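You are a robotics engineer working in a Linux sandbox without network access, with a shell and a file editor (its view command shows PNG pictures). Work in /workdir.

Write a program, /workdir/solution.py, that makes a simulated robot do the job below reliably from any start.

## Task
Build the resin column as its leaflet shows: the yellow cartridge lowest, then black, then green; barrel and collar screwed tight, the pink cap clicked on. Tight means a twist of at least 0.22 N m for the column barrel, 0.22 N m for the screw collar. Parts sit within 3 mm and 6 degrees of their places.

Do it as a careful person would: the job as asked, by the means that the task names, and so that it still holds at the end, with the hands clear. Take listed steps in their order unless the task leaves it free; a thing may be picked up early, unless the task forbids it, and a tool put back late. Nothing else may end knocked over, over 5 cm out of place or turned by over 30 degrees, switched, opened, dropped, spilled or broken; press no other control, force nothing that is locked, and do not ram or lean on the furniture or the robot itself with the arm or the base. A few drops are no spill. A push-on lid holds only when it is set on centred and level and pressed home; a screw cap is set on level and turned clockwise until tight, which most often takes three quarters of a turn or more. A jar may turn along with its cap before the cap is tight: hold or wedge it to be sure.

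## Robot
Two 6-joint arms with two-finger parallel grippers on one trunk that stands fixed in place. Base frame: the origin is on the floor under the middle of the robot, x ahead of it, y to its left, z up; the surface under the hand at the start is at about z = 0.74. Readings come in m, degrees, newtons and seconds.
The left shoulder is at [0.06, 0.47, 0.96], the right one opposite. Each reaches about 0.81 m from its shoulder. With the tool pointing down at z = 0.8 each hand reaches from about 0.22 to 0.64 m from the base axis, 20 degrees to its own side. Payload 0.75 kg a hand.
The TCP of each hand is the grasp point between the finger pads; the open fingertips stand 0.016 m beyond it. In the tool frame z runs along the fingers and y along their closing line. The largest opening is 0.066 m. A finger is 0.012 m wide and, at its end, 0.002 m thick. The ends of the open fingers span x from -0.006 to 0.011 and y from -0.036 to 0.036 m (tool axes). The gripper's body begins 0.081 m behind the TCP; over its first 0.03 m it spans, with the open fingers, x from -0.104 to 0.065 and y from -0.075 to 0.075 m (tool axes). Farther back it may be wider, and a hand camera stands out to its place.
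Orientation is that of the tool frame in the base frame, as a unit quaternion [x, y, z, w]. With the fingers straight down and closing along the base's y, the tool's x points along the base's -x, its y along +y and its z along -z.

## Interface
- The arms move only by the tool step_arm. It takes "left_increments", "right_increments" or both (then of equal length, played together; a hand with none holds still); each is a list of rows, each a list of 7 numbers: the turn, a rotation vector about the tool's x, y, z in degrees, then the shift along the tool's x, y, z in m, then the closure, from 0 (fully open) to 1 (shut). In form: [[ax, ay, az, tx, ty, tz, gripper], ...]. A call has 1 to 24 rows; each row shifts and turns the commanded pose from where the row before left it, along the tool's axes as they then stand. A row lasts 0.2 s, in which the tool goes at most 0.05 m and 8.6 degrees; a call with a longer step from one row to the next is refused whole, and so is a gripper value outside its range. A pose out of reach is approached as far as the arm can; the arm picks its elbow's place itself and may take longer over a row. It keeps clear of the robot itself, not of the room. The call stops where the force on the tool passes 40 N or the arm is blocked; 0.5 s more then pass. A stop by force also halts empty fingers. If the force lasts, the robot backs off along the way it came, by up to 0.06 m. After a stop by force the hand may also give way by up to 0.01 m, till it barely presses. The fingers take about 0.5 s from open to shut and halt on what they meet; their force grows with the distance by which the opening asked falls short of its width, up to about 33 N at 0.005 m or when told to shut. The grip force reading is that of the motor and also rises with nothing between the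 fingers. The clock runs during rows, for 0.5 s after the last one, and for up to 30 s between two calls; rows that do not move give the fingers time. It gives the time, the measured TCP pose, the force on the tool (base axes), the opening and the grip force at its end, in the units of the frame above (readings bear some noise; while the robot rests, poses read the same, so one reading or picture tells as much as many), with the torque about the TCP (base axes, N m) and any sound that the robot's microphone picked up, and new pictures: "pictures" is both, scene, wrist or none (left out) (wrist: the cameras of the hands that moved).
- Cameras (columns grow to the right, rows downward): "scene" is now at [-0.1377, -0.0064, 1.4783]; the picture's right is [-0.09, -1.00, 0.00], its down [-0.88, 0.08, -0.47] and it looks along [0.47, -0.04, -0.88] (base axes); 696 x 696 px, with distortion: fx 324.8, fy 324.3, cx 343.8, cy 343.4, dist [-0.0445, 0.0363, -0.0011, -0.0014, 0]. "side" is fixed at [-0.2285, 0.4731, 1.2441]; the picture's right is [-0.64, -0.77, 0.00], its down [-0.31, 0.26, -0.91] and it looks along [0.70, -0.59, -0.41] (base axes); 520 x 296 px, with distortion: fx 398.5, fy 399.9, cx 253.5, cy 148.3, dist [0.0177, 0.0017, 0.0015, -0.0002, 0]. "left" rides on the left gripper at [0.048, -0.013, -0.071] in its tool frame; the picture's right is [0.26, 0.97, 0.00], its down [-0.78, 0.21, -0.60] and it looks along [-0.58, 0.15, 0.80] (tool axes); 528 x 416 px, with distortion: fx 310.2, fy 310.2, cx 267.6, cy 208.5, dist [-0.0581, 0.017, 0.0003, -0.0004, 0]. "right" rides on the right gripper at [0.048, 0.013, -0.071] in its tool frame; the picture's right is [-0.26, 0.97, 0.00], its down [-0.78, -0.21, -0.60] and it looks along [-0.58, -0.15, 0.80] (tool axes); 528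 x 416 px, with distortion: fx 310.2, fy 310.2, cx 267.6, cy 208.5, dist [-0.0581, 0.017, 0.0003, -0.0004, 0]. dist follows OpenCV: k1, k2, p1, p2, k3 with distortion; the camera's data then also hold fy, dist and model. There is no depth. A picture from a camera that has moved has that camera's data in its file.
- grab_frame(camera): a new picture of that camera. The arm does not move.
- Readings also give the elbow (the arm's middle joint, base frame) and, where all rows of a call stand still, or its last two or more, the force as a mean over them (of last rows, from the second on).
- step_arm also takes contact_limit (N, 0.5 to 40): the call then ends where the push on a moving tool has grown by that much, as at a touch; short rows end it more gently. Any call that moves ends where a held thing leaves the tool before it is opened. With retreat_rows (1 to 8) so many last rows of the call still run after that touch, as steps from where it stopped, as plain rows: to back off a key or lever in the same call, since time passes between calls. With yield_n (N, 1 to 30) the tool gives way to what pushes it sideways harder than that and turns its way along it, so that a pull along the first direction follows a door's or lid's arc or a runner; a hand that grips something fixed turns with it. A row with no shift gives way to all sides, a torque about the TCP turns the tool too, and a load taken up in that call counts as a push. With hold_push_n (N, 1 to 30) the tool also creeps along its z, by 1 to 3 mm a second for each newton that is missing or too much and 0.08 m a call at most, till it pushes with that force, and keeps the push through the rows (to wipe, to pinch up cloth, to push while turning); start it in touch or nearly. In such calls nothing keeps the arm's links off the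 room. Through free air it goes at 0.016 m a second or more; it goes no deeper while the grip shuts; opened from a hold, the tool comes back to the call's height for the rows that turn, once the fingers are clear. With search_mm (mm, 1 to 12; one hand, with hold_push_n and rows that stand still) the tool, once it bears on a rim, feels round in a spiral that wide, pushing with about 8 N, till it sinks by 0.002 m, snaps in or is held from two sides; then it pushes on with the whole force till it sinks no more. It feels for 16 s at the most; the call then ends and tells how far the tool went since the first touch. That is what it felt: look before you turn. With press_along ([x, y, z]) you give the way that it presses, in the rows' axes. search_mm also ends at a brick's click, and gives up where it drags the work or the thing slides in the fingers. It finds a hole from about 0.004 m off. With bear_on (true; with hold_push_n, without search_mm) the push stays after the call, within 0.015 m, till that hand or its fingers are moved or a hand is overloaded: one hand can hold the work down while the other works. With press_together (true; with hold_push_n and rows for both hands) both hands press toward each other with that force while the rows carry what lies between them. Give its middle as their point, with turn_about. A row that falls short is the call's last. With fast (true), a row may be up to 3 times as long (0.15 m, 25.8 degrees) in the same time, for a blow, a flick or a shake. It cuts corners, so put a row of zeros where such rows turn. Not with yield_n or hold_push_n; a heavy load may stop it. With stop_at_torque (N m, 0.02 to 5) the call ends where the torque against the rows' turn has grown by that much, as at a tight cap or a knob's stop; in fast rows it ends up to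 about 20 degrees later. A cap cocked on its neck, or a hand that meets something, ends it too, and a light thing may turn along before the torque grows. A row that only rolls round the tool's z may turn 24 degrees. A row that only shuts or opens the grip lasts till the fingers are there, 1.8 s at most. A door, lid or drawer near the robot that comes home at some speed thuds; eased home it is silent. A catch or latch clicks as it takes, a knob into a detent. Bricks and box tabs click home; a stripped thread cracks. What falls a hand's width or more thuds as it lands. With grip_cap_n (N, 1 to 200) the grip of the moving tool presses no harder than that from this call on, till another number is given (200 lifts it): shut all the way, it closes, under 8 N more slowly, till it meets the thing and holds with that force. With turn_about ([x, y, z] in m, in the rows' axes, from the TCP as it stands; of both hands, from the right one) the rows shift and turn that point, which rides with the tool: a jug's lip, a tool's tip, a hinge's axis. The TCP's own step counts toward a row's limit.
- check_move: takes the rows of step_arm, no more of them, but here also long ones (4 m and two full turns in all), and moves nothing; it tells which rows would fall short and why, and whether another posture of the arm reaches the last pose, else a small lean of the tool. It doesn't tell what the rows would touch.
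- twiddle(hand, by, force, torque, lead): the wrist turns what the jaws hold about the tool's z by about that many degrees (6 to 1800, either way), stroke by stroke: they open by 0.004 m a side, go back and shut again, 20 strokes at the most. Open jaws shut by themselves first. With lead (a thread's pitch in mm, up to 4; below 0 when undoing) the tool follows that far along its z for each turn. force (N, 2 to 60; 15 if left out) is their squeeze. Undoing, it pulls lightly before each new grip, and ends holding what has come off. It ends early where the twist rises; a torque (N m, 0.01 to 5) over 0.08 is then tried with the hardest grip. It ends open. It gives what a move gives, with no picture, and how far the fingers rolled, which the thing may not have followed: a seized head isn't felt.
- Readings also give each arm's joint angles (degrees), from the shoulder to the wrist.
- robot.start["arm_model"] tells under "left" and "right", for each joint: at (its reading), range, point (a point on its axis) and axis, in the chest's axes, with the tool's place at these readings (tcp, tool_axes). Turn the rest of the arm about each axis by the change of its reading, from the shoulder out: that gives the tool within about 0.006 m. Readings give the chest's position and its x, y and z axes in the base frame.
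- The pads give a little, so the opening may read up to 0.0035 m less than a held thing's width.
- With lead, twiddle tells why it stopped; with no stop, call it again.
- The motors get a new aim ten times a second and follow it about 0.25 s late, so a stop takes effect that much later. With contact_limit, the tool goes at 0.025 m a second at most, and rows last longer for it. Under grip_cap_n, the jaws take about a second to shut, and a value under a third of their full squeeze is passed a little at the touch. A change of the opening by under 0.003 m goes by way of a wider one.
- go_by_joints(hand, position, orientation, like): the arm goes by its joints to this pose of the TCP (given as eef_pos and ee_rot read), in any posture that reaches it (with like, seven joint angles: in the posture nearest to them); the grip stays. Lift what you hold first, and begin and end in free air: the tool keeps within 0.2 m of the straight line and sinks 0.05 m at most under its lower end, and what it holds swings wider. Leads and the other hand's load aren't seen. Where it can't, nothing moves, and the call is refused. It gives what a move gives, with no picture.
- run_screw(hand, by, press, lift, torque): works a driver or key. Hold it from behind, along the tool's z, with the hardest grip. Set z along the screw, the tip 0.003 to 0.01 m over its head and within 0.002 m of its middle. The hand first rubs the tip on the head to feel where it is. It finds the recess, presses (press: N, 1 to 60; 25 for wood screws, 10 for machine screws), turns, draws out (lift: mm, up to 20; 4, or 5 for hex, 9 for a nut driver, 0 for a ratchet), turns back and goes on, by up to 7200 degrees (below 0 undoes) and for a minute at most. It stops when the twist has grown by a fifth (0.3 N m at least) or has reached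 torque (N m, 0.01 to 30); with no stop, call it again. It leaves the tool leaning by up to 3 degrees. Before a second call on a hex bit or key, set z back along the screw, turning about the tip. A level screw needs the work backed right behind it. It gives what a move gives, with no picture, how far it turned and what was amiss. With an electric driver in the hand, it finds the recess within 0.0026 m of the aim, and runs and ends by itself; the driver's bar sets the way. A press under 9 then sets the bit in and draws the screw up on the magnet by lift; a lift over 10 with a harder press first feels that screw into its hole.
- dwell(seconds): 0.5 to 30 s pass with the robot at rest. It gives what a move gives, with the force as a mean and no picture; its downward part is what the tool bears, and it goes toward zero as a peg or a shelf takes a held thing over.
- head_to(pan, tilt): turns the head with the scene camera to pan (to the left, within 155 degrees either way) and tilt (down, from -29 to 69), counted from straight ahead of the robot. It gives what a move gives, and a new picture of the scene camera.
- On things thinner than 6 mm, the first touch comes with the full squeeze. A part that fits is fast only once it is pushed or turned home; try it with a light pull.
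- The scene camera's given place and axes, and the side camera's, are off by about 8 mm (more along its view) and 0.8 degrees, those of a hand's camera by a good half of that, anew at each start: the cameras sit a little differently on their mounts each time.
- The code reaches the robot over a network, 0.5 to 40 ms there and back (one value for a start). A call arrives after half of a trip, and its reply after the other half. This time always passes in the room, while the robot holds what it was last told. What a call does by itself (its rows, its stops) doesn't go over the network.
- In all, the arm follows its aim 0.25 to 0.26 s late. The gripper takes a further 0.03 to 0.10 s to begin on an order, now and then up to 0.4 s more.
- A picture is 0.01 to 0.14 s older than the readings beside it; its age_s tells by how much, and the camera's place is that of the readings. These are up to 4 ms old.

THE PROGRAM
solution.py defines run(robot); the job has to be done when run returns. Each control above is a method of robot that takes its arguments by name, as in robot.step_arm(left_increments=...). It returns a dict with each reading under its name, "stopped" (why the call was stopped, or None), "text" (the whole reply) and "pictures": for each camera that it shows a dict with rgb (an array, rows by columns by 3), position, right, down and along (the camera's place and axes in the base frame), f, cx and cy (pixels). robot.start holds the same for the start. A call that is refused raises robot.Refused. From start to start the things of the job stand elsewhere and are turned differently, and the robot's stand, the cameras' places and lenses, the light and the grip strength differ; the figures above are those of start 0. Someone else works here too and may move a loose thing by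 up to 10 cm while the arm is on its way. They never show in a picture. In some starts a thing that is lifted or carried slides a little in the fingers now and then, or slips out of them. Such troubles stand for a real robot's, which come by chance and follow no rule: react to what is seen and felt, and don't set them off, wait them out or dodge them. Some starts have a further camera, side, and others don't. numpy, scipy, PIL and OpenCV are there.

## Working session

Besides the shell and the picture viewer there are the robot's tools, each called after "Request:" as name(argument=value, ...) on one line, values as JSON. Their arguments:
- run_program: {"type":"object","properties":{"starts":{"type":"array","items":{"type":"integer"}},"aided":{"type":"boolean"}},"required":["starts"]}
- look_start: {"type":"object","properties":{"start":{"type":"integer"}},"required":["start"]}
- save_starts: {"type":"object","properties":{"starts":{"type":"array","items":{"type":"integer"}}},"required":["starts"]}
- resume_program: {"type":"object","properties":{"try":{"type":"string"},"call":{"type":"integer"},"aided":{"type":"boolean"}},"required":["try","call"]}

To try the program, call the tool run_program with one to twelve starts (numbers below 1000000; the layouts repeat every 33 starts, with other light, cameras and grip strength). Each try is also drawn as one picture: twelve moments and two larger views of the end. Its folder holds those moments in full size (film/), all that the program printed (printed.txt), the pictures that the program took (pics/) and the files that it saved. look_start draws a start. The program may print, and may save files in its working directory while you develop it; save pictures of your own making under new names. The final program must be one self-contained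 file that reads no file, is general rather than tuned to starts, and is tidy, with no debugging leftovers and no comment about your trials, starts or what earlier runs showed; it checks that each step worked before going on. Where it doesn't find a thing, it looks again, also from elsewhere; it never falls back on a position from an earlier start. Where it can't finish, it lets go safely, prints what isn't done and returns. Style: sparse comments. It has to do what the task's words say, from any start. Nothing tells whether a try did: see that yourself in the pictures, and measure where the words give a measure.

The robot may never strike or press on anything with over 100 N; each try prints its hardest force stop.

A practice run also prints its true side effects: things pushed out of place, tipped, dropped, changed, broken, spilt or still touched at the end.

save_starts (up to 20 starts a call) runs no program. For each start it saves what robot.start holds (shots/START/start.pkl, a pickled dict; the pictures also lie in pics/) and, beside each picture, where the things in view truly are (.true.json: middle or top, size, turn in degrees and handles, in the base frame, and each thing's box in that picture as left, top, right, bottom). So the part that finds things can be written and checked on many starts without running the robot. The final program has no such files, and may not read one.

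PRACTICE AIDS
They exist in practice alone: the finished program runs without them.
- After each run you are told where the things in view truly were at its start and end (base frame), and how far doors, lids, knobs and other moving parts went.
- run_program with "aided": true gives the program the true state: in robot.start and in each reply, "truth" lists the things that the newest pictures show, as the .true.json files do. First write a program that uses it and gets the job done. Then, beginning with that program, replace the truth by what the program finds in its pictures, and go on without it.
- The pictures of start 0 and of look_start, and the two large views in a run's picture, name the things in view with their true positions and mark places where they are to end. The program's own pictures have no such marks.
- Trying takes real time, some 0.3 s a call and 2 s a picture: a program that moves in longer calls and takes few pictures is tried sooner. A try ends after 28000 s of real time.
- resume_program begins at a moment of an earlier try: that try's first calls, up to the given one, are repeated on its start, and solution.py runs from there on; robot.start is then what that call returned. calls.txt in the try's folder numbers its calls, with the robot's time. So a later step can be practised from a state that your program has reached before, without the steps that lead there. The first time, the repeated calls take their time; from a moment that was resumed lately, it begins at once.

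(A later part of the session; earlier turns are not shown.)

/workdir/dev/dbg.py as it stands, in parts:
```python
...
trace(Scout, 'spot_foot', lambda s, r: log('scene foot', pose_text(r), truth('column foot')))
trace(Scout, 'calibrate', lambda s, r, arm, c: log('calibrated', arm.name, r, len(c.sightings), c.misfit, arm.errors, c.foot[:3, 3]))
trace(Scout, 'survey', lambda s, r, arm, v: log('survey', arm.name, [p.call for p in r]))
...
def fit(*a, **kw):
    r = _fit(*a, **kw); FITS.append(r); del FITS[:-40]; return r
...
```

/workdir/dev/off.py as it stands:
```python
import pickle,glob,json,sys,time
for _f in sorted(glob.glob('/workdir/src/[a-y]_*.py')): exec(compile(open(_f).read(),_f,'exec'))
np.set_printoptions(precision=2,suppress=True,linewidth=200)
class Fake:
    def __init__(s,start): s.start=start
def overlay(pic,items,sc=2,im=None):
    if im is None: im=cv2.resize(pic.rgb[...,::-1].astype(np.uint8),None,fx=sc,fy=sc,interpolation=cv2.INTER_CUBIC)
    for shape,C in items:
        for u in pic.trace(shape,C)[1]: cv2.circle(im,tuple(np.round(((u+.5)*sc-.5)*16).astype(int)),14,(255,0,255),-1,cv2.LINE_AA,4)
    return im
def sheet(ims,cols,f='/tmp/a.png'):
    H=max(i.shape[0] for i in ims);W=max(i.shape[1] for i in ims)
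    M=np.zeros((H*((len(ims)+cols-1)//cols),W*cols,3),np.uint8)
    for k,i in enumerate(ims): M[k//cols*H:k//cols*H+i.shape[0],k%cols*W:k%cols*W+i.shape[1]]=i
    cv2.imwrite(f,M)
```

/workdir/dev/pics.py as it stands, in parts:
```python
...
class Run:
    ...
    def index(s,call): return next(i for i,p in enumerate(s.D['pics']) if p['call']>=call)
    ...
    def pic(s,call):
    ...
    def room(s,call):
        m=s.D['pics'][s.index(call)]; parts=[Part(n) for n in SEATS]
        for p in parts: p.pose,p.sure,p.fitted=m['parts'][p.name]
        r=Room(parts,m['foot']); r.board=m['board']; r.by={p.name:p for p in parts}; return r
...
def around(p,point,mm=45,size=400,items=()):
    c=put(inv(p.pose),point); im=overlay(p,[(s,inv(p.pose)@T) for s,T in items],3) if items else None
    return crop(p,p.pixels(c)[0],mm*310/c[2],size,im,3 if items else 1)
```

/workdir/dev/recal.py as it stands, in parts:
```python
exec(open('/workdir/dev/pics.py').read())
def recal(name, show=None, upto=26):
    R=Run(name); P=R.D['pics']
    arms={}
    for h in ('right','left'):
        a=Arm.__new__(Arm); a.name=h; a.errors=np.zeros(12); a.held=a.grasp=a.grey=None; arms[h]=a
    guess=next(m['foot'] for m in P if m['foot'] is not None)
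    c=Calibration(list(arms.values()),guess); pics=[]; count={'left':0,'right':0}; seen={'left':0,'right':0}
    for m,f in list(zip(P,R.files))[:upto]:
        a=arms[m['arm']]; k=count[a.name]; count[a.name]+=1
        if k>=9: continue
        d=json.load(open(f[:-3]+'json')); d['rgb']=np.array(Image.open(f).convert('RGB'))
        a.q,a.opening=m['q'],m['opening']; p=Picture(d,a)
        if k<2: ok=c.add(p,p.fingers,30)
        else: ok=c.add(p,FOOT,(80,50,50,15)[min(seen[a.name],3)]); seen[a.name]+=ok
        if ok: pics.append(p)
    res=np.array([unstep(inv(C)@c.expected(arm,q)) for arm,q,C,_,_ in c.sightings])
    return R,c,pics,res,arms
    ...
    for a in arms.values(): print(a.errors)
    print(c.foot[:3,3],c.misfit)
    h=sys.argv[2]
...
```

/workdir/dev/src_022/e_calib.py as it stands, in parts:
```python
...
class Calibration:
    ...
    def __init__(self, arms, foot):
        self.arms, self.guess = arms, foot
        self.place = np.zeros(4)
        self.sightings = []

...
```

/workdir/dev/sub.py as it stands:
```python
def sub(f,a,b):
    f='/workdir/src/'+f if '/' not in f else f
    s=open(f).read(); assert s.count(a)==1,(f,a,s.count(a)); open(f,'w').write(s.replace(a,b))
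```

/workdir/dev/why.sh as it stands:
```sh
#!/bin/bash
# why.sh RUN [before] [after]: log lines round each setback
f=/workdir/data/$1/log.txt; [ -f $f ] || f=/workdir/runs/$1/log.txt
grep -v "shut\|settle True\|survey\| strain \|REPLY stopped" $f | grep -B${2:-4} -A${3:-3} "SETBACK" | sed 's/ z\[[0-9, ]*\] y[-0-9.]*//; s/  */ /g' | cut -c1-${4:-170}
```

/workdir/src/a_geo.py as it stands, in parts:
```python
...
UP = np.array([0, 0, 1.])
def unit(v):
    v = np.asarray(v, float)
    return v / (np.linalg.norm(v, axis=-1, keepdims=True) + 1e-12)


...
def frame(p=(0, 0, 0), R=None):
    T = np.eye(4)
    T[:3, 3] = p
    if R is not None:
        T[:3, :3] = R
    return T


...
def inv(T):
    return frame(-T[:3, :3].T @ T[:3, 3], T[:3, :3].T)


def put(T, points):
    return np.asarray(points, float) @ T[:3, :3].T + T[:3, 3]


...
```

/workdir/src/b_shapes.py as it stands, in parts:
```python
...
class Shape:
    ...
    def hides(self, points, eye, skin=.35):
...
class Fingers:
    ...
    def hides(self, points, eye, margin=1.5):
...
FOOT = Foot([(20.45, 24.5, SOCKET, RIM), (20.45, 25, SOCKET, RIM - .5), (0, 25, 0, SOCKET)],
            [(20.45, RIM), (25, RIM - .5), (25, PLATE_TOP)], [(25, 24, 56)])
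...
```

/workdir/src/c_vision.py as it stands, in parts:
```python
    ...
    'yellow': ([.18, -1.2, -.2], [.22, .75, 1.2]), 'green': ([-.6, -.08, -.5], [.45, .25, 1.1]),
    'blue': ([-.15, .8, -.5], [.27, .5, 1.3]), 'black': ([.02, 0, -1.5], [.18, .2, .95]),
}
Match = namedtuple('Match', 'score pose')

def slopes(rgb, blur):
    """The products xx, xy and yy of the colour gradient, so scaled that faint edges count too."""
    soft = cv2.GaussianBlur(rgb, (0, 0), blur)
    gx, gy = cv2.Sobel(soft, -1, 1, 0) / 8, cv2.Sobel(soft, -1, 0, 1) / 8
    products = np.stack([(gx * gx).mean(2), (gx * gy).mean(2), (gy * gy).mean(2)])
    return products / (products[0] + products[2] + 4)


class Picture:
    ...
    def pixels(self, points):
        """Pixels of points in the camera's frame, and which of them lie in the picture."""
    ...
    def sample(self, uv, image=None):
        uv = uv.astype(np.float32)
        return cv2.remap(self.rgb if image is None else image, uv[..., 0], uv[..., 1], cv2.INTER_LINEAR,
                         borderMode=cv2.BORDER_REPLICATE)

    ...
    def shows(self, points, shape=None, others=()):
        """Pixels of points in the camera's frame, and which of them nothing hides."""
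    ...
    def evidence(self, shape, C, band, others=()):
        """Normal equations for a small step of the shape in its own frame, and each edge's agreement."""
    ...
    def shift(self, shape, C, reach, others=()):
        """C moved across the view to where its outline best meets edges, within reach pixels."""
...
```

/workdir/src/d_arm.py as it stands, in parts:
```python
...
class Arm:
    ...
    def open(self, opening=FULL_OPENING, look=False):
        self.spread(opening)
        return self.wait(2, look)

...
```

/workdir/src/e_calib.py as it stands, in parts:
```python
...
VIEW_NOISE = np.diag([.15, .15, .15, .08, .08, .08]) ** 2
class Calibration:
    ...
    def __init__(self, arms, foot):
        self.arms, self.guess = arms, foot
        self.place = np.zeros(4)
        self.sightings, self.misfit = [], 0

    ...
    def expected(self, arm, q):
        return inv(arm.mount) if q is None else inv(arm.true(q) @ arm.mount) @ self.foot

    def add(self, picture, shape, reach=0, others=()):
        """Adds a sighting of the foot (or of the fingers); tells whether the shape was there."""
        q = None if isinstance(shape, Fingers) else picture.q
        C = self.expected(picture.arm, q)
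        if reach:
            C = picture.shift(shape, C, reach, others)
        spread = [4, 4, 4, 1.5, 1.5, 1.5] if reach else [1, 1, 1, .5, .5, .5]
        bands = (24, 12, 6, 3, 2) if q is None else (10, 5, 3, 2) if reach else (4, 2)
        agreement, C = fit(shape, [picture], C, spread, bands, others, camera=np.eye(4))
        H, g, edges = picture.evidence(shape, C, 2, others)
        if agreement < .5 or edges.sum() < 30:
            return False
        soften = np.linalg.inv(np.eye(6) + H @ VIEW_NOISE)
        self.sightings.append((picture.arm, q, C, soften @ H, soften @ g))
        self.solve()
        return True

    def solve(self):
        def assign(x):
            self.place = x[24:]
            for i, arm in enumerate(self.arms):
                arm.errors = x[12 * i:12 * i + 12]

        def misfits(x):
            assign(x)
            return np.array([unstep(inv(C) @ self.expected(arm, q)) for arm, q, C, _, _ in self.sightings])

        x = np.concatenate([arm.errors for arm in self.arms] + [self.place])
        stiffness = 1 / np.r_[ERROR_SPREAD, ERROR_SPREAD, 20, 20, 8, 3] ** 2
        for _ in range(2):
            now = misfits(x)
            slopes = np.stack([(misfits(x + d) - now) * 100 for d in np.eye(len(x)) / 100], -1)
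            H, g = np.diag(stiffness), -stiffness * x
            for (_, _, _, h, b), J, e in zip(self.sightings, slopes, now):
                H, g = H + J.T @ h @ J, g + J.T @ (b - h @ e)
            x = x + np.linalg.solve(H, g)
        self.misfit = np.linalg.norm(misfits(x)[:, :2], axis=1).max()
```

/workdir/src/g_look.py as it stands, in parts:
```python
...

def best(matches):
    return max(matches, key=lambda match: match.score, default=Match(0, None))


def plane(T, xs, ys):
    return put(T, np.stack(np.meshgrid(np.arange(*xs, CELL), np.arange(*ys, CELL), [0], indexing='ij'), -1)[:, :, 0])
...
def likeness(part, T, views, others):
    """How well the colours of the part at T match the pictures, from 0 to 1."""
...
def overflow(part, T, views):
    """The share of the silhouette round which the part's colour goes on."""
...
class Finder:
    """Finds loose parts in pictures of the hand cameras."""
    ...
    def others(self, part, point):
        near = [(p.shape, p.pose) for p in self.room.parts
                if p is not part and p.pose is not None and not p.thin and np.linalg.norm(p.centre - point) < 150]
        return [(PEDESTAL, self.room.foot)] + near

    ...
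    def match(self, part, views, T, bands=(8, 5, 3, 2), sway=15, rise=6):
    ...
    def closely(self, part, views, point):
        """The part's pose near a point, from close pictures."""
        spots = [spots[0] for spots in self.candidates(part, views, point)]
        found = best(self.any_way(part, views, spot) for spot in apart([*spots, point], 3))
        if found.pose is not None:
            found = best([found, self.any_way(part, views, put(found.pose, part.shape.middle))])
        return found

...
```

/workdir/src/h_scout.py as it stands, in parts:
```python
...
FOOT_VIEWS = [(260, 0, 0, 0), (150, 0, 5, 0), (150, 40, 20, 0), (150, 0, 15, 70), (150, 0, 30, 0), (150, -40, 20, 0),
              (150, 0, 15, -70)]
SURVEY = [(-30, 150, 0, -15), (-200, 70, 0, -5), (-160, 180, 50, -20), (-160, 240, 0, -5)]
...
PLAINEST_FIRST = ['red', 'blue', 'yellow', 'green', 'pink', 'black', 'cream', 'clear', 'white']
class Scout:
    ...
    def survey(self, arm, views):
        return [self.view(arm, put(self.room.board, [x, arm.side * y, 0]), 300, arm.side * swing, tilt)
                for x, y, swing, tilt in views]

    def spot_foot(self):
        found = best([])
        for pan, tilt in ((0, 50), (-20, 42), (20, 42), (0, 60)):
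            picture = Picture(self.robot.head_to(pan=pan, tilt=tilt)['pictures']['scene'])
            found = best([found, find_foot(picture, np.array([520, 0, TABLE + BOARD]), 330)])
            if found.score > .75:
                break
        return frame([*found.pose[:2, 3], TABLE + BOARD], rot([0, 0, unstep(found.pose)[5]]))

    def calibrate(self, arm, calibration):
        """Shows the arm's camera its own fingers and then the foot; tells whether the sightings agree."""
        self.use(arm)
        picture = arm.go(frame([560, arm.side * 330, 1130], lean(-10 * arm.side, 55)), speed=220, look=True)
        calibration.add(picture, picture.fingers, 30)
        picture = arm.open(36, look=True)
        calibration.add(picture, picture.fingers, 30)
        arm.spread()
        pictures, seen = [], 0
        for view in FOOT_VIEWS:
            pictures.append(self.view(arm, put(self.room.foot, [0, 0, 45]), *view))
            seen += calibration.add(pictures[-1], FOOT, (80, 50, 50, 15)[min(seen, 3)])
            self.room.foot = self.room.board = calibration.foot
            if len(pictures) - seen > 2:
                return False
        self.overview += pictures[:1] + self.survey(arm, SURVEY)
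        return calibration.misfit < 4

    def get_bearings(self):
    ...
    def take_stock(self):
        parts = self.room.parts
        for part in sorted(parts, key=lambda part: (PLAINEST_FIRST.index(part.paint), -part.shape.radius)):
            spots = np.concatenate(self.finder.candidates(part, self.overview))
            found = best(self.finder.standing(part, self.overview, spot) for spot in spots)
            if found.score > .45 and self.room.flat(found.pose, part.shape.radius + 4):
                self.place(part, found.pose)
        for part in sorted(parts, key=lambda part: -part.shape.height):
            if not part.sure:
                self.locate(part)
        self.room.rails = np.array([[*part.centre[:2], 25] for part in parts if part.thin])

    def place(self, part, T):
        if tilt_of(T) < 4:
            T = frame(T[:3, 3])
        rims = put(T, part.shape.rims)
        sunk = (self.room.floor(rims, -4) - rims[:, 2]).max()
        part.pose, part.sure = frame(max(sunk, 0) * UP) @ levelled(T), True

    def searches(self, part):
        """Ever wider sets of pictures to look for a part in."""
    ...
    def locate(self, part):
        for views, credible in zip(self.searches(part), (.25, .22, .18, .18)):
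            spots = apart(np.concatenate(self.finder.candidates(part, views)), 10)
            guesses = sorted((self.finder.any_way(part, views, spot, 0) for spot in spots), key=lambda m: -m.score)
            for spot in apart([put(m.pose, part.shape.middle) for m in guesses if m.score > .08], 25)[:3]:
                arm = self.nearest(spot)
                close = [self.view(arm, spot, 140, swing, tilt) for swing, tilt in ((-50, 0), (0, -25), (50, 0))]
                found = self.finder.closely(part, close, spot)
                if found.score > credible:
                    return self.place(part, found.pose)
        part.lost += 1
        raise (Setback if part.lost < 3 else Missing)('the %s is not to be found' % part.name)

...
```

View /tmp/a.png

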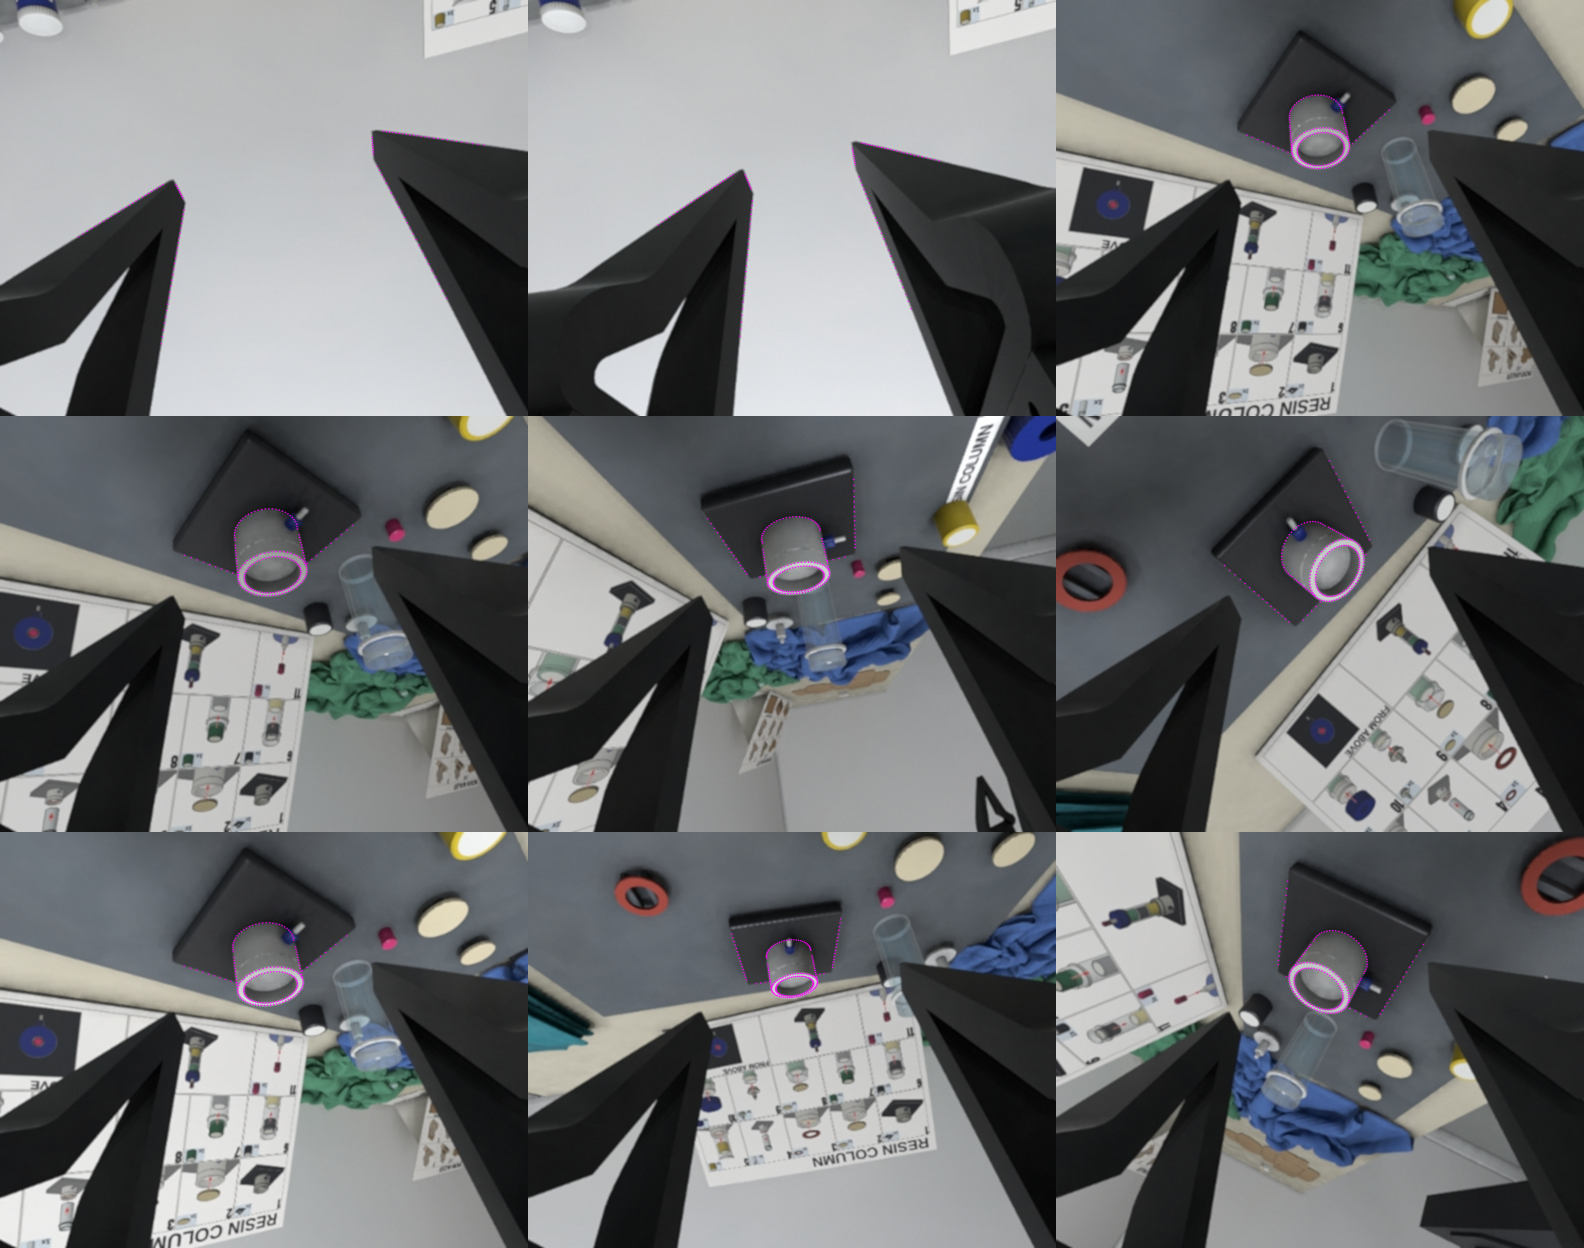

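```bash
cd /workdir && cat > /tmp/p.py <<'EOF'
exec(open('/workdir/dev/sub.py').read())
sub('g_look.py', """def best(matches):
    return max(matches, key=lambda match: match.score, default=Match(0, None))


""", "")
sub('c_vision.py', """def slopes(rgb, blur):""", """def best(matches):
    return max(matches, key=lambda match: match.score, default=Match(0, None))


def slopes(rgb, blur):""")
s=open('/workdir/src/e_calib.py').read()
a=s.index("    def add(self"); b=s.index("    def solve(self")
s=s[:a]+'''    def count(self, arm, fingers=False):
        return sum(by is arm and (q is None) == fingers for by, q, *_ in self.sightings)

    def add(self, picture, shape, reach):
        """Adds a sighting of the foot or of the fingers, looking for them within reach pixels."""
        q = None if isinstance(shape, Fingers) else picture.q
        depths, bands = ((-14, 0, 14), (24, 12, 6, 3, 2)) if q is None else ((0,), (10, 5, 3, 2))
        guesses = [picture.shift(shape, frame(z * UP) @ self.expected(picture.arm, q), reach) for z in depths]
        agreement, C = best(fit(shape, [picture], C, [4, 4, 4, 1.5, 1.5, 1.5], bands, camera=np.eye(4)) for C in guesses)
        H, g, edges = picture.evidence(shape, C, 2)
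        if agreement > .5 and edges.sum() > 30:
            soften = np.linalg.inv(np.eye(6) + H @ VIEW_NOISE)
            self.sightings.append((picture.arm, q, C, soften @ H, soften @ g))
            while (surprise := self.solve()).max() > 120:
                del self.sightings[surprise.argmax()]

'''+s[b:]
s=s.replace("self.sightings, self.misfit = [], 0","self.sightings = []")
s=s.replace("""    def solve(self):
""","""    def solve(self):
        \"\"\"Fits all unknowns; tells for each sighting how badly it disagrees.\"\"\"
""")
s=s.replace("""        self.misfit = np.linalg.norm(misfits(x)[:, :2], axis=1).max()
""","""        return np.array([e @ h @ e for (_, _, _, h, _), e in zip(self.sightings, misfits(x))] + [0])
""")
open('/workdir/src/e_calib.py','w').write(s)
sub('h_scout.py', """        pictures, seen = [], 0
        for view in FOOT_VIEWS:
            pictures.append(self.view(arm, put(self.room.foot, [0, 0, 45]), *view))
            seen += calibration.add(pictures[-1], FOOT, (80, 50, 50, 15)[min(seen, 3)])
            self.room.foot = self.room.board = calibration.foot
            if len(pictures) - seen > 2:
                return False
        self.overview += pictures[:1] + self.survey(arm, SURVEY)
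        return calibration.misfit < 4
""", """        pictures = []
        for view in FOOT_VIEWS:
            pictures.append(self.view(arm, put(self.room.foot, [0, 0, 45]), *view))
            calibration.add(pictures[-1], FOOT, (80, 50, 50, 15)[min(calibration.count(arm), 3)])
            self.room.foot = self.room.board = calibration.foot
            if len(pictures) - calibration.count(arm) > 2:
                return False
        self.overview += pictures[:1] + self.survey(arm, SURVEY)
        return calibration.count(arm, fingers=True) > 0
""")
sub('/workdir/dev/dbg.py', "len(c.sightings), c.misfit,", "len(c.sightings), c.solve().max(),")
sub('/workdir/dev/recal.py', """        if k<2: ok=c.add(p,p.fingers,30)
        else: ok=c.add(p,FOOT,(80,50,50,15)[min(seen[a.name],3)]); seen[a.name]+=ok
        if ok: pics.append(p)
""", """        n=len(c.sightings)
        if k<2: c.add(p,p.fingers,30)
        else: c.add(p,FOOT,(80,50,50,15)[min(c.count(a),3)])
        if len(c.sightings)>n: pics.append(p)
""")
sub('/workdir/dev/recal.py', "c.misfit", "c.solve().max()")
EOF
python /tmp/p.py && cat > /tmp/m4.py <<'EOF'
__name__='x'
exec(open('/workdir/dev/recal.py').read())
for n in sorted(os.listdir('data')):
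    if n[:3] not in ('027','029','030'): continue
    R,c,pics,res,arms=recal(n); chi=c.solve()
    print(n,len(c.sightings),'max chi %.0f'%chi.max(),'fingers',np.array([x for x,s in zip(chi,c.sightings) if s[1] is None]).round(0),arms['right'].errors[6:9].round(0),arms['left'].errors[6:9].round(0))
EOF
time python /tmp/m4.py
```

```text
027_start11 18 max chi 9 fingers [5. 1. 1. 1.] [-4.  0.  1.] [ 1.  3. -2.]
027_start12 18 max chi 16 fingers [1. 2. 2. 6.] [  1.  -4. -10.] [-3.  1.  0.]
027_start20 18 max chi 10 fingers [ 3.  1. 10.  9.] [ 1.  5. -4.] [-1. -2. 11.]
027_start25 18 max chi 8 fingers [2. 3. 2. 1.] [1. 0. 4.] [0. 2. 7.]
027_start26 18 max chi 8 fingers [3. 1. 3. 4.] [ 1.  1. -3.] [-1.  1. 12.]
027_start4 18 max chi 13 fingers [3. 1. 3. 1.] [-1.  1.  6.] [-3.  2.  8.]
029_start50 18 max chi 17 fingers [2. 0. 2. 3.] [-1. -1. -0.] [-2.  1.  4.]
029_start54 18 max chi 68 fingers [2. 7. 4. 1.] [-1. -2.  5.] [-4. -5. 12.]
029_start56 18 max chi 18 fingers [3. 2. 2. 1.] [ 3.  0. 11.] [ 4. -1. -4.]
029_start59 18 max chi 13 fingers [2. 2. 1. 3.] [-2. -2.  6.] [ 5.  5. -6.]
029_start61 18 max chi 8 fingers [2. 1. 3. 2.] [ -2.   1. -10.] [-0.  0. -0.]
029_start64 18 max chi 17 fingers [4. 2. 4. 2.] [1. 1. 4.] [-2.  1. -6.]
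030_start100 18 max chi 25 fingers [1. 1. 1. 1.] [-4.  4. -3.] [-1. -2.  4.]
030_start101 18 max chi 22 fingers [2. 3. 2. 1.] [ 1.  3. -6.] [-4.  2.  9.]
030_start102 18 max chi 17 fingers [2. 0. 2. 0.] [-3. -1. -4.] [-4. -2.  3.]
030_start104 18 max chi 26 fingers [3. 2. 1. 6.] [-0.  1. -4.] [ -2.  -1. -10.]
030_start105 18 max chi 6 fingers [4. 3. 2. 1.] [ 2.  1. -1.] [ 1.  2. -4.]
030_start106 18 max chi 11 fingers [2. 1. 3. 1.] [ 1.  0. -3.] [2. 2. 2.]
030_start107 18 max chi 12 fingers [7. 5. 3. 1.] [ 4. -4.  3.] [-0. -1. 15.]
030_start108 18 max chi 14 fingers [ 2. 10.  2.  1.] [-0. -1.  6.] [ 1. -2. -8.]
030_start109 18 max chi 20 fingers [3. 1. 2. 6.] [-3. -3.  1.] [-0.  1. -2.]
030_start112 18 max chi 17 fingers [8. 5. 1. 0.] [-2.  0. -2.] [ 5. -2. -3.]
030_start113 18 max chi 7 fingers [4. 2. 1. 2.] [ 4. -1.  3.] [ 2. -2. -5.]
030_start99 18 max chi 11 fingers [5. 2. 1. 1.] [ 3. -1.  6.] [-4. -1.  7.]
real	0m55.305s
user	0m54.770s
sys	0m0.514s
```

```bash
cd /workdir && grep -h "closely\|LOCATE\|survey\|place" data/030_start102/log.txt | cut -c1-170 | sed -n 3,40p; echo; grep -h "closely\|LOCATE\|survey" data/030_start99/log.txt | cut -c1-170; grep -h "closely black" data/030_*/log.txt | cut -c1-150
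```

```text
[35 110] place seal ring [424.1  10.7 759.3] tilt 0.0 T[420, 5, 760] t0 z[758, 761] y-90.0 @35
[35 110] place luer cap [462.7 223.9 757.3] tilt 0.0 T[462, 218, 756] t0 z[748, 764] y-109.0 @35
[35 110] place large frit [420.9 239.9 761.7] tilt 0.0 T[420, 235, 760] t0 z[758, 763] y-90.0 @35
[35 110] place small frit [420.  324.8 761. ] tilt 0.0 T[420, 319, 761] t0 z[759, 763] y-90.0 @35
[35 110] place column barrel [518.2 246.2 802.9] tilt 0.0 T[517, 240, 801] t0 z[748, 855] y-177.0 @35
[35 110] LOCATE column head
[38 148] closely column head [580. 328. 770.] 0.59 [579.6 329.3 768.7] tilt 0.2 T[579, 322, 770] t0 z[749, 791] y-45.0 @38
[38 148] place column head [579.7 329.4 768.7] tilt 0.0 T[579, 322, 770] t0 z[749, 791] y-45.0 @38
[38 148] LOCATE yellow cartridge
[42 182] closely yellow cartridge [373. 167. 764.] 0.67 [374.3 167.7 762.8] tilt 0.2 T[372, 162, 763] t0 z[748, 778] y-178.0 @42
[42 182] place yellow cartridge [374.3 167.7 763.1] tilt 0.0 T[372, 162, 763] t0 z[748, 778] y-178.0 @42
[42 182] LOCATE black cartridge
[45 214] closely black cartridge [597. 263. 763.] 0.45 [597.7 264.7 762.4] tilt 0.4 T[596, 257, 764] t0 z[748, 779] y-11.0 @45
[45 214] place black cartridge [597.6 264.6 763.1] tilt 0.0 T[596, 257, 764] t0 z[748, 779] y-11.0 @45
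[45 214] LOCATE green cartridge
[49 250] closely green cartridge [ 389. -105.  759.] 0.23 [ 387.4 -106.4  758.8] tilt 1.1 T[383, -111, 763] t0 z[748, 778] y-121.0 @49
[54 276] closely green cartridge [691. 416. 756.] 0.12 [673.4 409.3 761.7] tilt 70.3 T[383, -111, 763] t0 z[748, 778] y-121.0 @54
[58 297] survey left [55, 56, 57, 58]
[63 314] survey right [60, 61, 62, 63]
[66 336] closely green cartridge [ 389. -106.  758.] 0.21 [ 387.7 -106.6  758.4] tilt 3.1 T[383, -111, 763] t0 z[748, 778] y-121.0 @66
[71 362] closely green cartridge [689. 526. 764.] 0.04 [670.8 529.6 761.2] tilt 71.2 T[383, -111, 763] t0 z[748, 778] y-121.0 @71
[75 384] closely green cartridge [691. 418. 759.] 0.08 [681.3 416.4 758.9] tilt 65.2 T[383, -111, 763] t0 z[748, 778] y-121.0 @75
[79 407] survey left [76, 77, 78, 79]
[84 423] survey right [81, 82, 83, 84]
[87 441] closely green cartridge [ 384. -110.  768.] 0.29 [ 387.1 -106.7  759.5] tilt 1.3 T[383, -111, 763] t0 z[748, 778] y-121.0 @87
[87 441] place green cartridge [ 387.3 -106.4  763.1] tilt 0.0 T[383, -111, 763] t0 z[748, 778] y-121.0 @87
[87 441] LOCATE screw collar
[93 478] closely screw collar [331.  85. 749.] 0.63 [332.   85.8 749.2] tilt 0.6 T[329, 80, 750] t0 z[740, 760] y174.0 @93
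[93 478] place screw collar [331.9  85.9 750.1] tilt 0.0 T[329, 80, 750] t0 z[740, 760] y174.0 @93

[20 59] survey right [17, 18, 19, 20]
[36 113] survey left [33, 34, 35, 36]
[36 113] LOCATE column barrel
[39 151] closely column barrel [555. 104. 800.] 0.60 [554.9 103.2 800.9] tilt 0.1 T[553, 110, 801] t0 z[748, 854] y95.0 @39
[39 151] LOCATE column head
[43 190] closely column head [328. -23. 770.] 0.24 [328.7 -22.3 768.5] tilt 0.7 T[329, -19, 769] t0 z[748, 790] y37.0 @43
[46 205] closely column head [560. -88. 775.] 0.11 [563.8 -85.1 771.1] tilt 33.9 T[329, -19, 769] t0 z[748, 790] y37.0 @46
[49 228] closely column head [287. 131. 759.] 0.21 [285.7 134.6 765.8] tilt 15.9 T[329, -19, 769] t0 z[748, 790] y37.0 @49
[53 248] survey left [50, 51, 52, 53]
[58 265] survey right [55, 56, 57, 58]
[61 288] closely column head [328. -24. 769.] 0.25 [328.9 -23.4 769.7] tilt 0.8 T[329, -19, 769] t0 z[748, 790] y37.0 @61
[61 288] LOCATE yellow cartridge
[67 325] closely yellow cartridge [290. 131. 753.] 0.58 [289.6 131.8 755.3] tilt 0.4 T[288, 133, 755] t0 z[740, 770] y-116.0 @67
[67 325] LOCATE green cartridge
[71 352] closely green cartridge [570. -92. 762.] 0.61 [569.3 -92.2 762.3] tilt 1.5 T[569, -84, 763] t0 z[748, 778] y-95.0 @71
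[42 179] closely black cartridge [313. 203. 762.] 0.35 [313.3 202.9 762.3] tilt 1.6 T[318, 199, 764] t0 z[749, 779] y-129.0 @42
[41 174] closely black cartridge [275.  66. 755.] 0.33 [277.7  66.5 756.2] tilt 0.6 T[274, 62, 755] t0 z[740, 770] y121.0 @41
[45 214] closely black cartridge [597. 263. 763.] 0.45 [597.7 264.7 762.4] tilt 0.4 T[596, 257, 764] t0 z[748, 779] y-11.0 @45
[43 178] closely black cartridge [285.  97. 755.] 0.37 [287.8  96.7 756.6] tilt 0.3 T[283, 100, 755] t0 z[740, 770] y-142.0 @43
[43 182] closely black cartridge [289. 143. 756.] 0.36 [289.9 146.6 755. ] tilt 0.5 T[288, 149, 755] t0 z[740, 770] y-177.0 @43
[47 215] closely black cartridge [315. 309. 762.] 0.25 [314.6 308.7 763. ] tilt 1.1 T[314, 306, 764] t0 z[749, 779] y164.0 @47
[42 185] closely black cartridge [329.  67. 762.] 0.49 [328.7  69.2 764. ] tilt 0.4 T[331, 65, 763] t0 z[748, 778] y-90.0 @42
```

```bash
cd /workdir && cat > /tmp/m5.py <<'EOF'
exec(open('/workdir/dev/pics.py').read())
ims=[]
for n,name,c,pt in (('030_start102','green cartridge',49,[387.4,-106.4,758.8]),('030_start99','column head',43,[328.7,-22.3,768.5]),('030_start108','black cartridge',47,[314.6,308.7,763.]),('030_start101','black cartridge',41,[277.7,66.5,756.2])):
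    R=Run(n); i=R.index(c); V=[R.pic(R.D['pics'][j]['call']) for j in (i-2,i-1,i)]; room=R.room(c); part=room.by[name]; F=Finder(room)
    T=frame(np.array(pt)-part.shape.middle); oth=F.others(part,T[:3,3])
    a,T=fit(part.shape,V,T,[6,6,6,15,15,.01],(3,2),oth)
    print(n,name,'agree %.2f like %.2f over %.2f'%(a,likeness(part,T,V,oth),overflow(part,T,V)),'match %.2f'%F.match(part,V,T).score,V[0].arm.name,V[0].arm.grey,[round(fit(part.shape,[v],T,[.01]*6,(2,),oth).score,2) for v in V])
    for p in V:
        ims.append(around(p,put(T,part.shape.middle),45,330,[(part.shape,T)]))
        pts,nr=part.shape.skin; C=inv(p.pose)@T; eye=inv(C)[:3,3]; uv,ok=p.shows(put(C,pts)); ok&=((unit(eye-pts)*nr).sum(1)>.25)&~part.shape.hides(pts+.1*nr,eye,0)
        for k in (abs(nr[:,2])<.5,abs(nr[:,2])>.5):
            if (ok&k).any(): print('    ',np.median(p.sample(uv[None],p.tones)[0][ok&k],0),end='')
        print()
sheet(ims,3)
EOF
python /tmp/m5.py
```

```text
030_start102 green cartridge agree 0.45 like 0.82 over 0.35 match 0.24 right [86.91 92.35 97.31] [np.float64(0.35), np.float64(0.62), np.float64(0.39)]
     [-0.38 -0.1  -0.89]     [ 0.05 -0.11  0.23]
     [ 0.05 -0.09  0.65]
     [-0.5  -0.04 -0.68]     [ 0.05 -0.1   0.38]
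030_start99 column head agree 0.61 like 0.91 over 0.59 match 0.24 left [109.03 107.85 108.53] [np.float64(0.58), np.float64(0.65), np.float64(0.57)]
     [ 0.05 -0.11 -0.2 ]     [ 0.04 -0.08  0.38]
     [ 0.05 -0.12 -0.13]     [ 0.04 -0.08  0.33]
     [ 0.05 -0.12 -0.1 ]     [ 0.05 -0.1   0.14]
030_start108 black cartridge agree 0.58 like 0.43 over 0.28 match 0.27 left [ 99.62  99.17 100.34] [np.float64(0.62), np.float64(0.59), np.float64(0.51)]
     [ 0.07 -0.15 -0.94]     [ 0.04 -0.08  0.57]
     [ 0.04 -0.07  0.67]
     [ 0.07 -0.15 -0.51]     [ 0.04 -0.08  0.49]
030_start101 black cartridge agree 0.67 like 0.28 over 0.06 match 0.33 left [80.5  84.16 82.25] [np.float64(0.74), np.float64(0.54), np.float64(0.68)]
     [ 0.08 -0.22 -0.94]     [ 0.04 -0.08  0.57]
     [ 0.05 -0.11  0.27]
     [ 0.07 -0.15 -0.71]     [ 0.04 -0.1   0.37]
```

View /tmp/a.png

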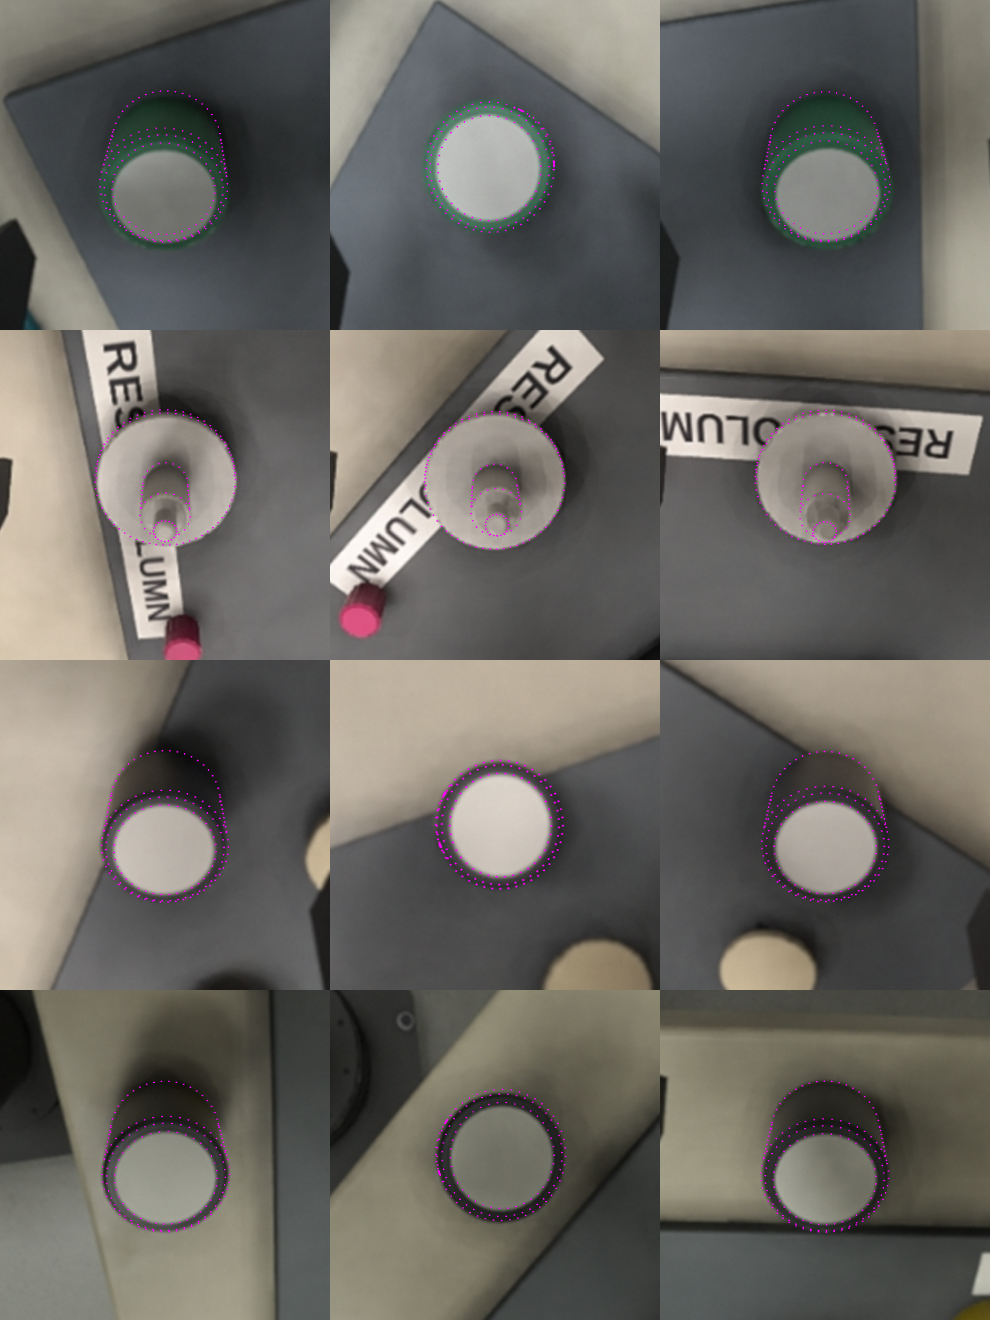

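```bash
cd /workdir && cat > /tmp/p.py <<'EOF'
exec(open('/workdir/dev/sub.py').read())
sub('c_vision.py', "'black': ([.02, 0, -1.5], [.18, .2, .95])", "'black': ([.02, -.04, -1.5], [.18, .24, .95])")
sub('h_scout.py', """        parts = self.room.parts
        for part in sorted(parts, key=lambda part: (PLAINEST_FIRST.index(part.paint), -part.shape.radius)):
""", """        parts = sorted(self.room.parts, key=lambda part: (PLAINEST_FIRST.index(part.paint), -part.shape.radius))
        for part in parts:
""")
sub('h_scout.py', """        for part in sorted(parts, key=lambda part: -part.shape.height):
""", """        for part in sorted(parts, key=lambda part: part.shape.height < 50):
""")
sub('h_scout.py', """        for views, credible in zip(self.searches(part), (.25, .22, .18, .18)):
""", """        found = best([])
        for views, credible in zip(self.searches(part), (.22, .2, .17, .15)):
""")
sub('h_scout.py', """                found = self.finder.closely(part, close, spot)
                if found.score > credible:
                    return self.place(part, found.pose)
""", """                found = best([found, self.finder.closely(part, close, spot)])
                if found.score > .3:
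                    break
            if found.score > credible:
                return self.place(part, found.pose)
""")
EOF
python /tmp/p.py && ./build.sh dev/dbg.py
```

```text
1824 solution.py
```

Request:
run_program(starts=[107,100], aided=true)

```text
start 107: the program ran to its end; ended at 822 s after 374 calls; force stops 0; side effects: none; picture: runs/031_start107/film.png
truly, at the start (base frame, m): large frit middle [0.37, 0.185, 0.761], turned -90.0 degrees; seal ring middle [0.37, -0.045, 0.76], turned -90.0 degrees; resin cartridge middle [0.289, -0.006, 0.759], turned -105.0 degrees; carbon cartridge middle [0.527, 0.161, 0.764], turned 149.0 degrees; guard cartridge middle [0.39, -0.116, 0.763], turned -46.0 degrees; small frit middle [0.37, 0.27, 0.761], turned -90.0 degrees; column head middle [0.472, 0.25, 0.77], turned -70.0 degrees; column barrel middle [0.542, 0.266, 0.802], turned 77.0 degrees; screw collar middle [0.52, -0.13, 0.758], turned -90.0 degrees; luer cap middle [0.351, 0.069, 0.756], turned -24.0 degrees; column foot middle [0.47, 0.07, 0.777], turned -90.0 degrees; column kit board middle [0.44, 0.07, 0.749], turned -90.0 degrees; folded scrub top middle [0.459, -0.374, 0.769], turned -89.0 degrees; folded scrub top middle [0.476, -0.369, 0.749], turned -91.0 degrees; resin column leaflet middle [0.689, 0.071, 0.873], turned -90.0 degrees
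truly, at the end (base frame, m): large frit middle [0.469, 0.071, 0.796], turned -90.0 degrees; seal ring middle [0.469, 0.072, 0.8], turned -76.0 degrees; resin cartridge middle [0.469, 0.072, 0.816], turned 34.0 degrees; carbon cartridge middle [0.469, 0.072, 0.846], turned 150.0 degrees; guard cartridge middle [0.469, 0.071, 0.876], turned -31.0 degrees; small frit middle [0.469, 0.071, 0.893], turned -28.0 degrees; column head middle [0.469, 0.072, 0.918], turned -86.0 degrees; column barrel middle [0.469, 0.072, 0.854], turned 87.0 degrees; screw collar middle [0.469, 0.072, 0.905], turned 0.0 degrees; luer cap middle [0.469, 0.072, 0.939], turned -12.0 degrees; folded scrub top middle [0.459, -0.374, 0.769], turned -89.0 degrees; folded scrub top middle [0.476, -0.369, 0.749], turned -91.0 degrees; blue scrub top middle [0.471, 0.535, 0.758]; column foot middle [0.469, 0.072, 0.777], turned -91.0 degrees; column kit board middle [0.439, 0.073, 0.749], turned -90.0 degrees
The column is built.

start 100: the program ran to its end; ended at 1043 s after 428 calls; force stops 0; side effects: none; picture: runs/031_start100/film.png
truly, at the start (base frame, m): large frit middle [0.37, 0.135, 0.761], turned -90.0 degrees; seal ring middle [0.37, -0.095, 0.76], turned -90.0 degrees; resin cartridge middle [0.365, 0.004, 0.764], turned 154.0 degrees; carbon cartridge middle [0.318, 0.199, 0.764], turned -129.0 degrees; guard cartridge middle [0.29, -0.138, 0.759], turned 25.0 degrees; small frit middle [0.37, 0.22, 0.761], turned -90.0 degrees; column head middle [0.44, 0.22, 0.77], turned -90.0 degrees; column barrel middle [0.528, 0.18, 0.802], turned -134.0 degrees; screw collar middle [0.506, -0.166, 0.758], turned 71.0 degrees; luer cap middle [0.508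, -0.088, 0.756], turned 75.0 degrees; column foot middle [0.47, 0.02, 0.778], turned -90.0 degrees; column kit board middle [0.44, 0.02, 0.75], turned -90.0 degrees; blue scrub top middle [0.47, 0.485, 0.758]; folded scrub top middle [0.459, -0.424, 0.769], turned -89.0 degrees; folded scrub top middle [0.476, -0.419, 0.749], turned -91.0 degrees
truly, at the end (base frame, m): large frit middle [0.465, 0.023, 0.797], turned -100.0 degrees; seal ring middle [0.464, 0.024, 0.8], turned -80.0 degrees; resin cartridge middle [0.464, 0.024, 0.817], turned 167.0 degrees; carbon cartridge middle [0.464, 0.023, 0.846], turned 155.0 degrees; guard cartridge middle [0.464, 0.023, 0.876], turned -70.0 degrees; small frit middle [0.464, 0.023, 0.893], turned -168.0 degrees; column head middle [0.464, 0.023, 0.918], turned -172.0 degrees; column barrel middle [0.464, 0.024, 0.854], turned 153.0 degrees; screw collar middle [0.464, 0.024, 0.905], turned 62.0 degrees; luer cap middle [0.464, 0.023, 0.94], turned 55.0 degrees; folded scrub top middle [0.459, -0.424, 0.769], turned -89.0 degrees; folded scrub top middle [0.476, -0.419, 0.749], turned -91.0 degrees; blue scrub top middle [0.47, 0.485, 0.758]
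the black cartridge has moved
the green cartridge sits askew in the fingers
the small frit has moved
the column head has moved
The column is built.
```

```bash
cd /workdir && for d in runs/031_*; do cp -r $d data/; done; grep -h "result" data/031_*/log.txt | cut -c1-80; dev/why.sh 031_start100 7 4 170 | head -70
```

```text
[152 410] result [0.05 3.5 ] False
[161 427] result [0.06 3.03] False
[176 452] result [0.28 3.12] False
[184 463] result [0.34 1.89] False
[392 980] result [0.29 0.93] False
[399 989] result [0.33 1.17] False
[426 1037] result None True
[147 373] result [0.27 3.35] False
[154 382] result [0.37 2.44] False
[351 778] result [0.32 2.48] False
[372 817] result None True
[200 495] let go yellow cartridge
[201 496] REPLY heard: thud
[203 500] column [ 0.22 -0.41 0.18 -0.03 0.01 0.26] [462.6 26.84 748.58] T[465, 24, 778] t0 @203
[203 500] inspect yellow cartridge [-0.2 0.1 52.8] tilt 0.2 53:0.41 53:0.28 59:0.15 62:0.14 66:0.11 72:0.10 72:0.12 75:0.10 81:0.12 80:0.13 83:0.12 87:0.13 87:0.12 91:0.1
[203 500] place yellow cartridge [462.6 26.8 816.6] tilt 0.0 T[464, 24, 816] t0 @203
[203 500] PLAN black cartridge left cost 20 tilt 20 az 30 turn -48 sweep 0 none
[204 505] seen black cartridge 0.31 [305.6 201.8 763.2] tilt 0.3 [-9.17 -0.26 -0.38] T[309, 199, 764] t0 @204
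[204 505] SETBACK the black cartridge has moved
[205 510] column [ 0.68 -1.07 0.13 -0.06 -0.01 0.15] [462.6 26.84 748.58] T[465, 24, 778] t0 @205
[205 510] PLAN black cartridge left cost 21 tilt 20 az 30 turn -48 sweep 0 none
[206 515] seen black cartridge 0.32 [305.3 202.6 763.4] tilt 0.4 [-0.34 0.76 0.21] T[309, 199, 764] t0 @206
[207 517] seen black cartridge 0.29 [305.5 202.4 763.7] tilt 0.6 [ 0.12 -0.24 0.31] T[309, 199, 764] t0 @207
--
[223 548] column [ 0.01 0.26 -0. -0.02 -0.01 0.18] [462.6 26.84 748.58] T[465, 24, 778] t0 @223
[223 548] inspect black cartridge [ 0.4 -0.2 82.1] tilt 1.9 82:0.37 82:0.36 86:0.18 90:0.13 94:0.10 97:0.11 100:0.07 104:0.06 106:0.07 111:0.10 115:0.14 115:0.11 119:0.13
[223 548] place black cartridge [462.6 26.8 846.6] tilt 0.0 T[465, 24, 846] t0 @223
[223 548] PLAN green cartridge right cost 24 tilt 30 az 0 turn 51 sweep 0 none
[226 561] seen green cartridge 0.25 [ 287.1 -136.6 756.4] tilt 16.0 [-2.13 1.29 -3.35] T[287, -137, 755] t0 @226
[227 563] seen green cartridge 0.28 [ 286. -136.4 755.2] tilt 13.3 [-1.73 0.44 -1.36] T[287, -137, 755] t0 @227
[230 569] gauge [ 4.52 0.28 0.47 0.82 -12.54 0.09] 0.39/0.75 z 14.4 open 30.9 T[286, -138, 778] t0 @230
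[230 569] SETBACK the green cartridge sits askew in the fingers
[230 569] PUT AWAY green cartridge
[233 578] let go green cartridge
[236 587] column [ 0.36 -1.49 -0.1 0.03 0.02 -0.03] [462.6 26.84 748.58] T[465, 24, 778] t0 @236
[237 589] column [ 1.5 -0.52 0.02 0.03 -0.03 -0.07] [462.6 26.84 748.58] T[465, 24, 778] t0 @237
--
[265 694] sunk 143.59 [ 0.3 -0.51 145.06 0.05 0.11] F[4.7, -5.1, 2.4] M[0.12, 0.19, 0.0] roll -0.02 open 30.5
[265 694] let go green cartridge
[268 699] column [ 0.44 -0.83 -0.08 -0.03 -0.02 0.14] [462.6 26.84 748.58] T[465, 24, 778] t0 @268
[268 699] inspect green cartridge [ 0. -0. 112.7] tilt 0.4 113:0.46 115:0.29 119:0.20 121:0.17 123:0.16 131:0.13 132:0.18 134:0.12 136:0.15 138:0.14 143:0.11 146:0.11 148
[268 699] place green cartridge [462.6 26.8 876.6] tilt 0.0 T[465, 24, 876] t0 @268
[268 699] PLAN small frit left cost 36 tilt 20 az 30 turn -48 sweep 0 none
[269 705] seen small frit 0.76 [356.9 223.1 759.2] tilt 0.0 [-10.21 0.92 -0.43] T[360, 220, 761] t0 @269
[269 705] SETBACK the small frit has moved
[270 710] column [ 1.15 -0.59 0.24 0. -0.01 0.24] [462.6 26.84 748.58] T[465, 24, 778] t0 @270
[270 710] PLAN small frit left cost 36 tilt 20 az 30 turn -48 sweep 0 none
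[271 715] seen small frit 0.76 [357.2 223.1 758.8] tilt 0.0 [ 0.38 0.01 -0.4 ] T[360, 220, 761] t0 @271
[272 718] seen small frit 0.69 [356.9 223. 759.9] tilt 0.0 [-0.33 -0.06 1.08] T[360, 220, 761] t0 @272
--
[286 742] let go small frit
[289 748] column [ 0.58 -0.64 -0.03 -0.03 -0. 0.38] [462.6 26.84 748.58] T[465, 24, 778] t0 @289
[289 748] dropped in small frit True 0.75 0.0
[289 748] inspect small frit [ 0. 0. 143.] tilt 0.0 T[465, 23, 893] t0 @289
[289 748] place small frit [462.6 26.8 893.6] tilt 0.0 T[465, 23, 893] t0 @289
[289 748] PLAN column head left cost 17 tilt 20 az 15 turn -48 sweep 0 none
[290 752] seen column head 0.67 [426.7 226.2 769. ] tilt 0.1 [-10.44 3.75 -0.32] T[430, 223, 770] t0 @290
[290 752] SETBACK the column head has moved
[291 757] column [ 0.62 -0.25 -0.22 -0.01 -0.03 0.23] [462.6 26.84 748.58] T[465, 24, 778] t0 @291
[291 757] PLAN column head left cost 18 tilt 20 az 30 turn -48 sweep 0 none
[292 762] seen column head 0.67 [427.1 226.2 768.8] tilt 0.1 [ 0.39 -0.04 -0.21] T[430, 223, 770] t0 @292
[293 764] seen column head 0.67 [426.8 226.2 769.3] tilt 0.2 [-0.22 0.07 0.5 ] T[430, 223, 770] t0 @293
```

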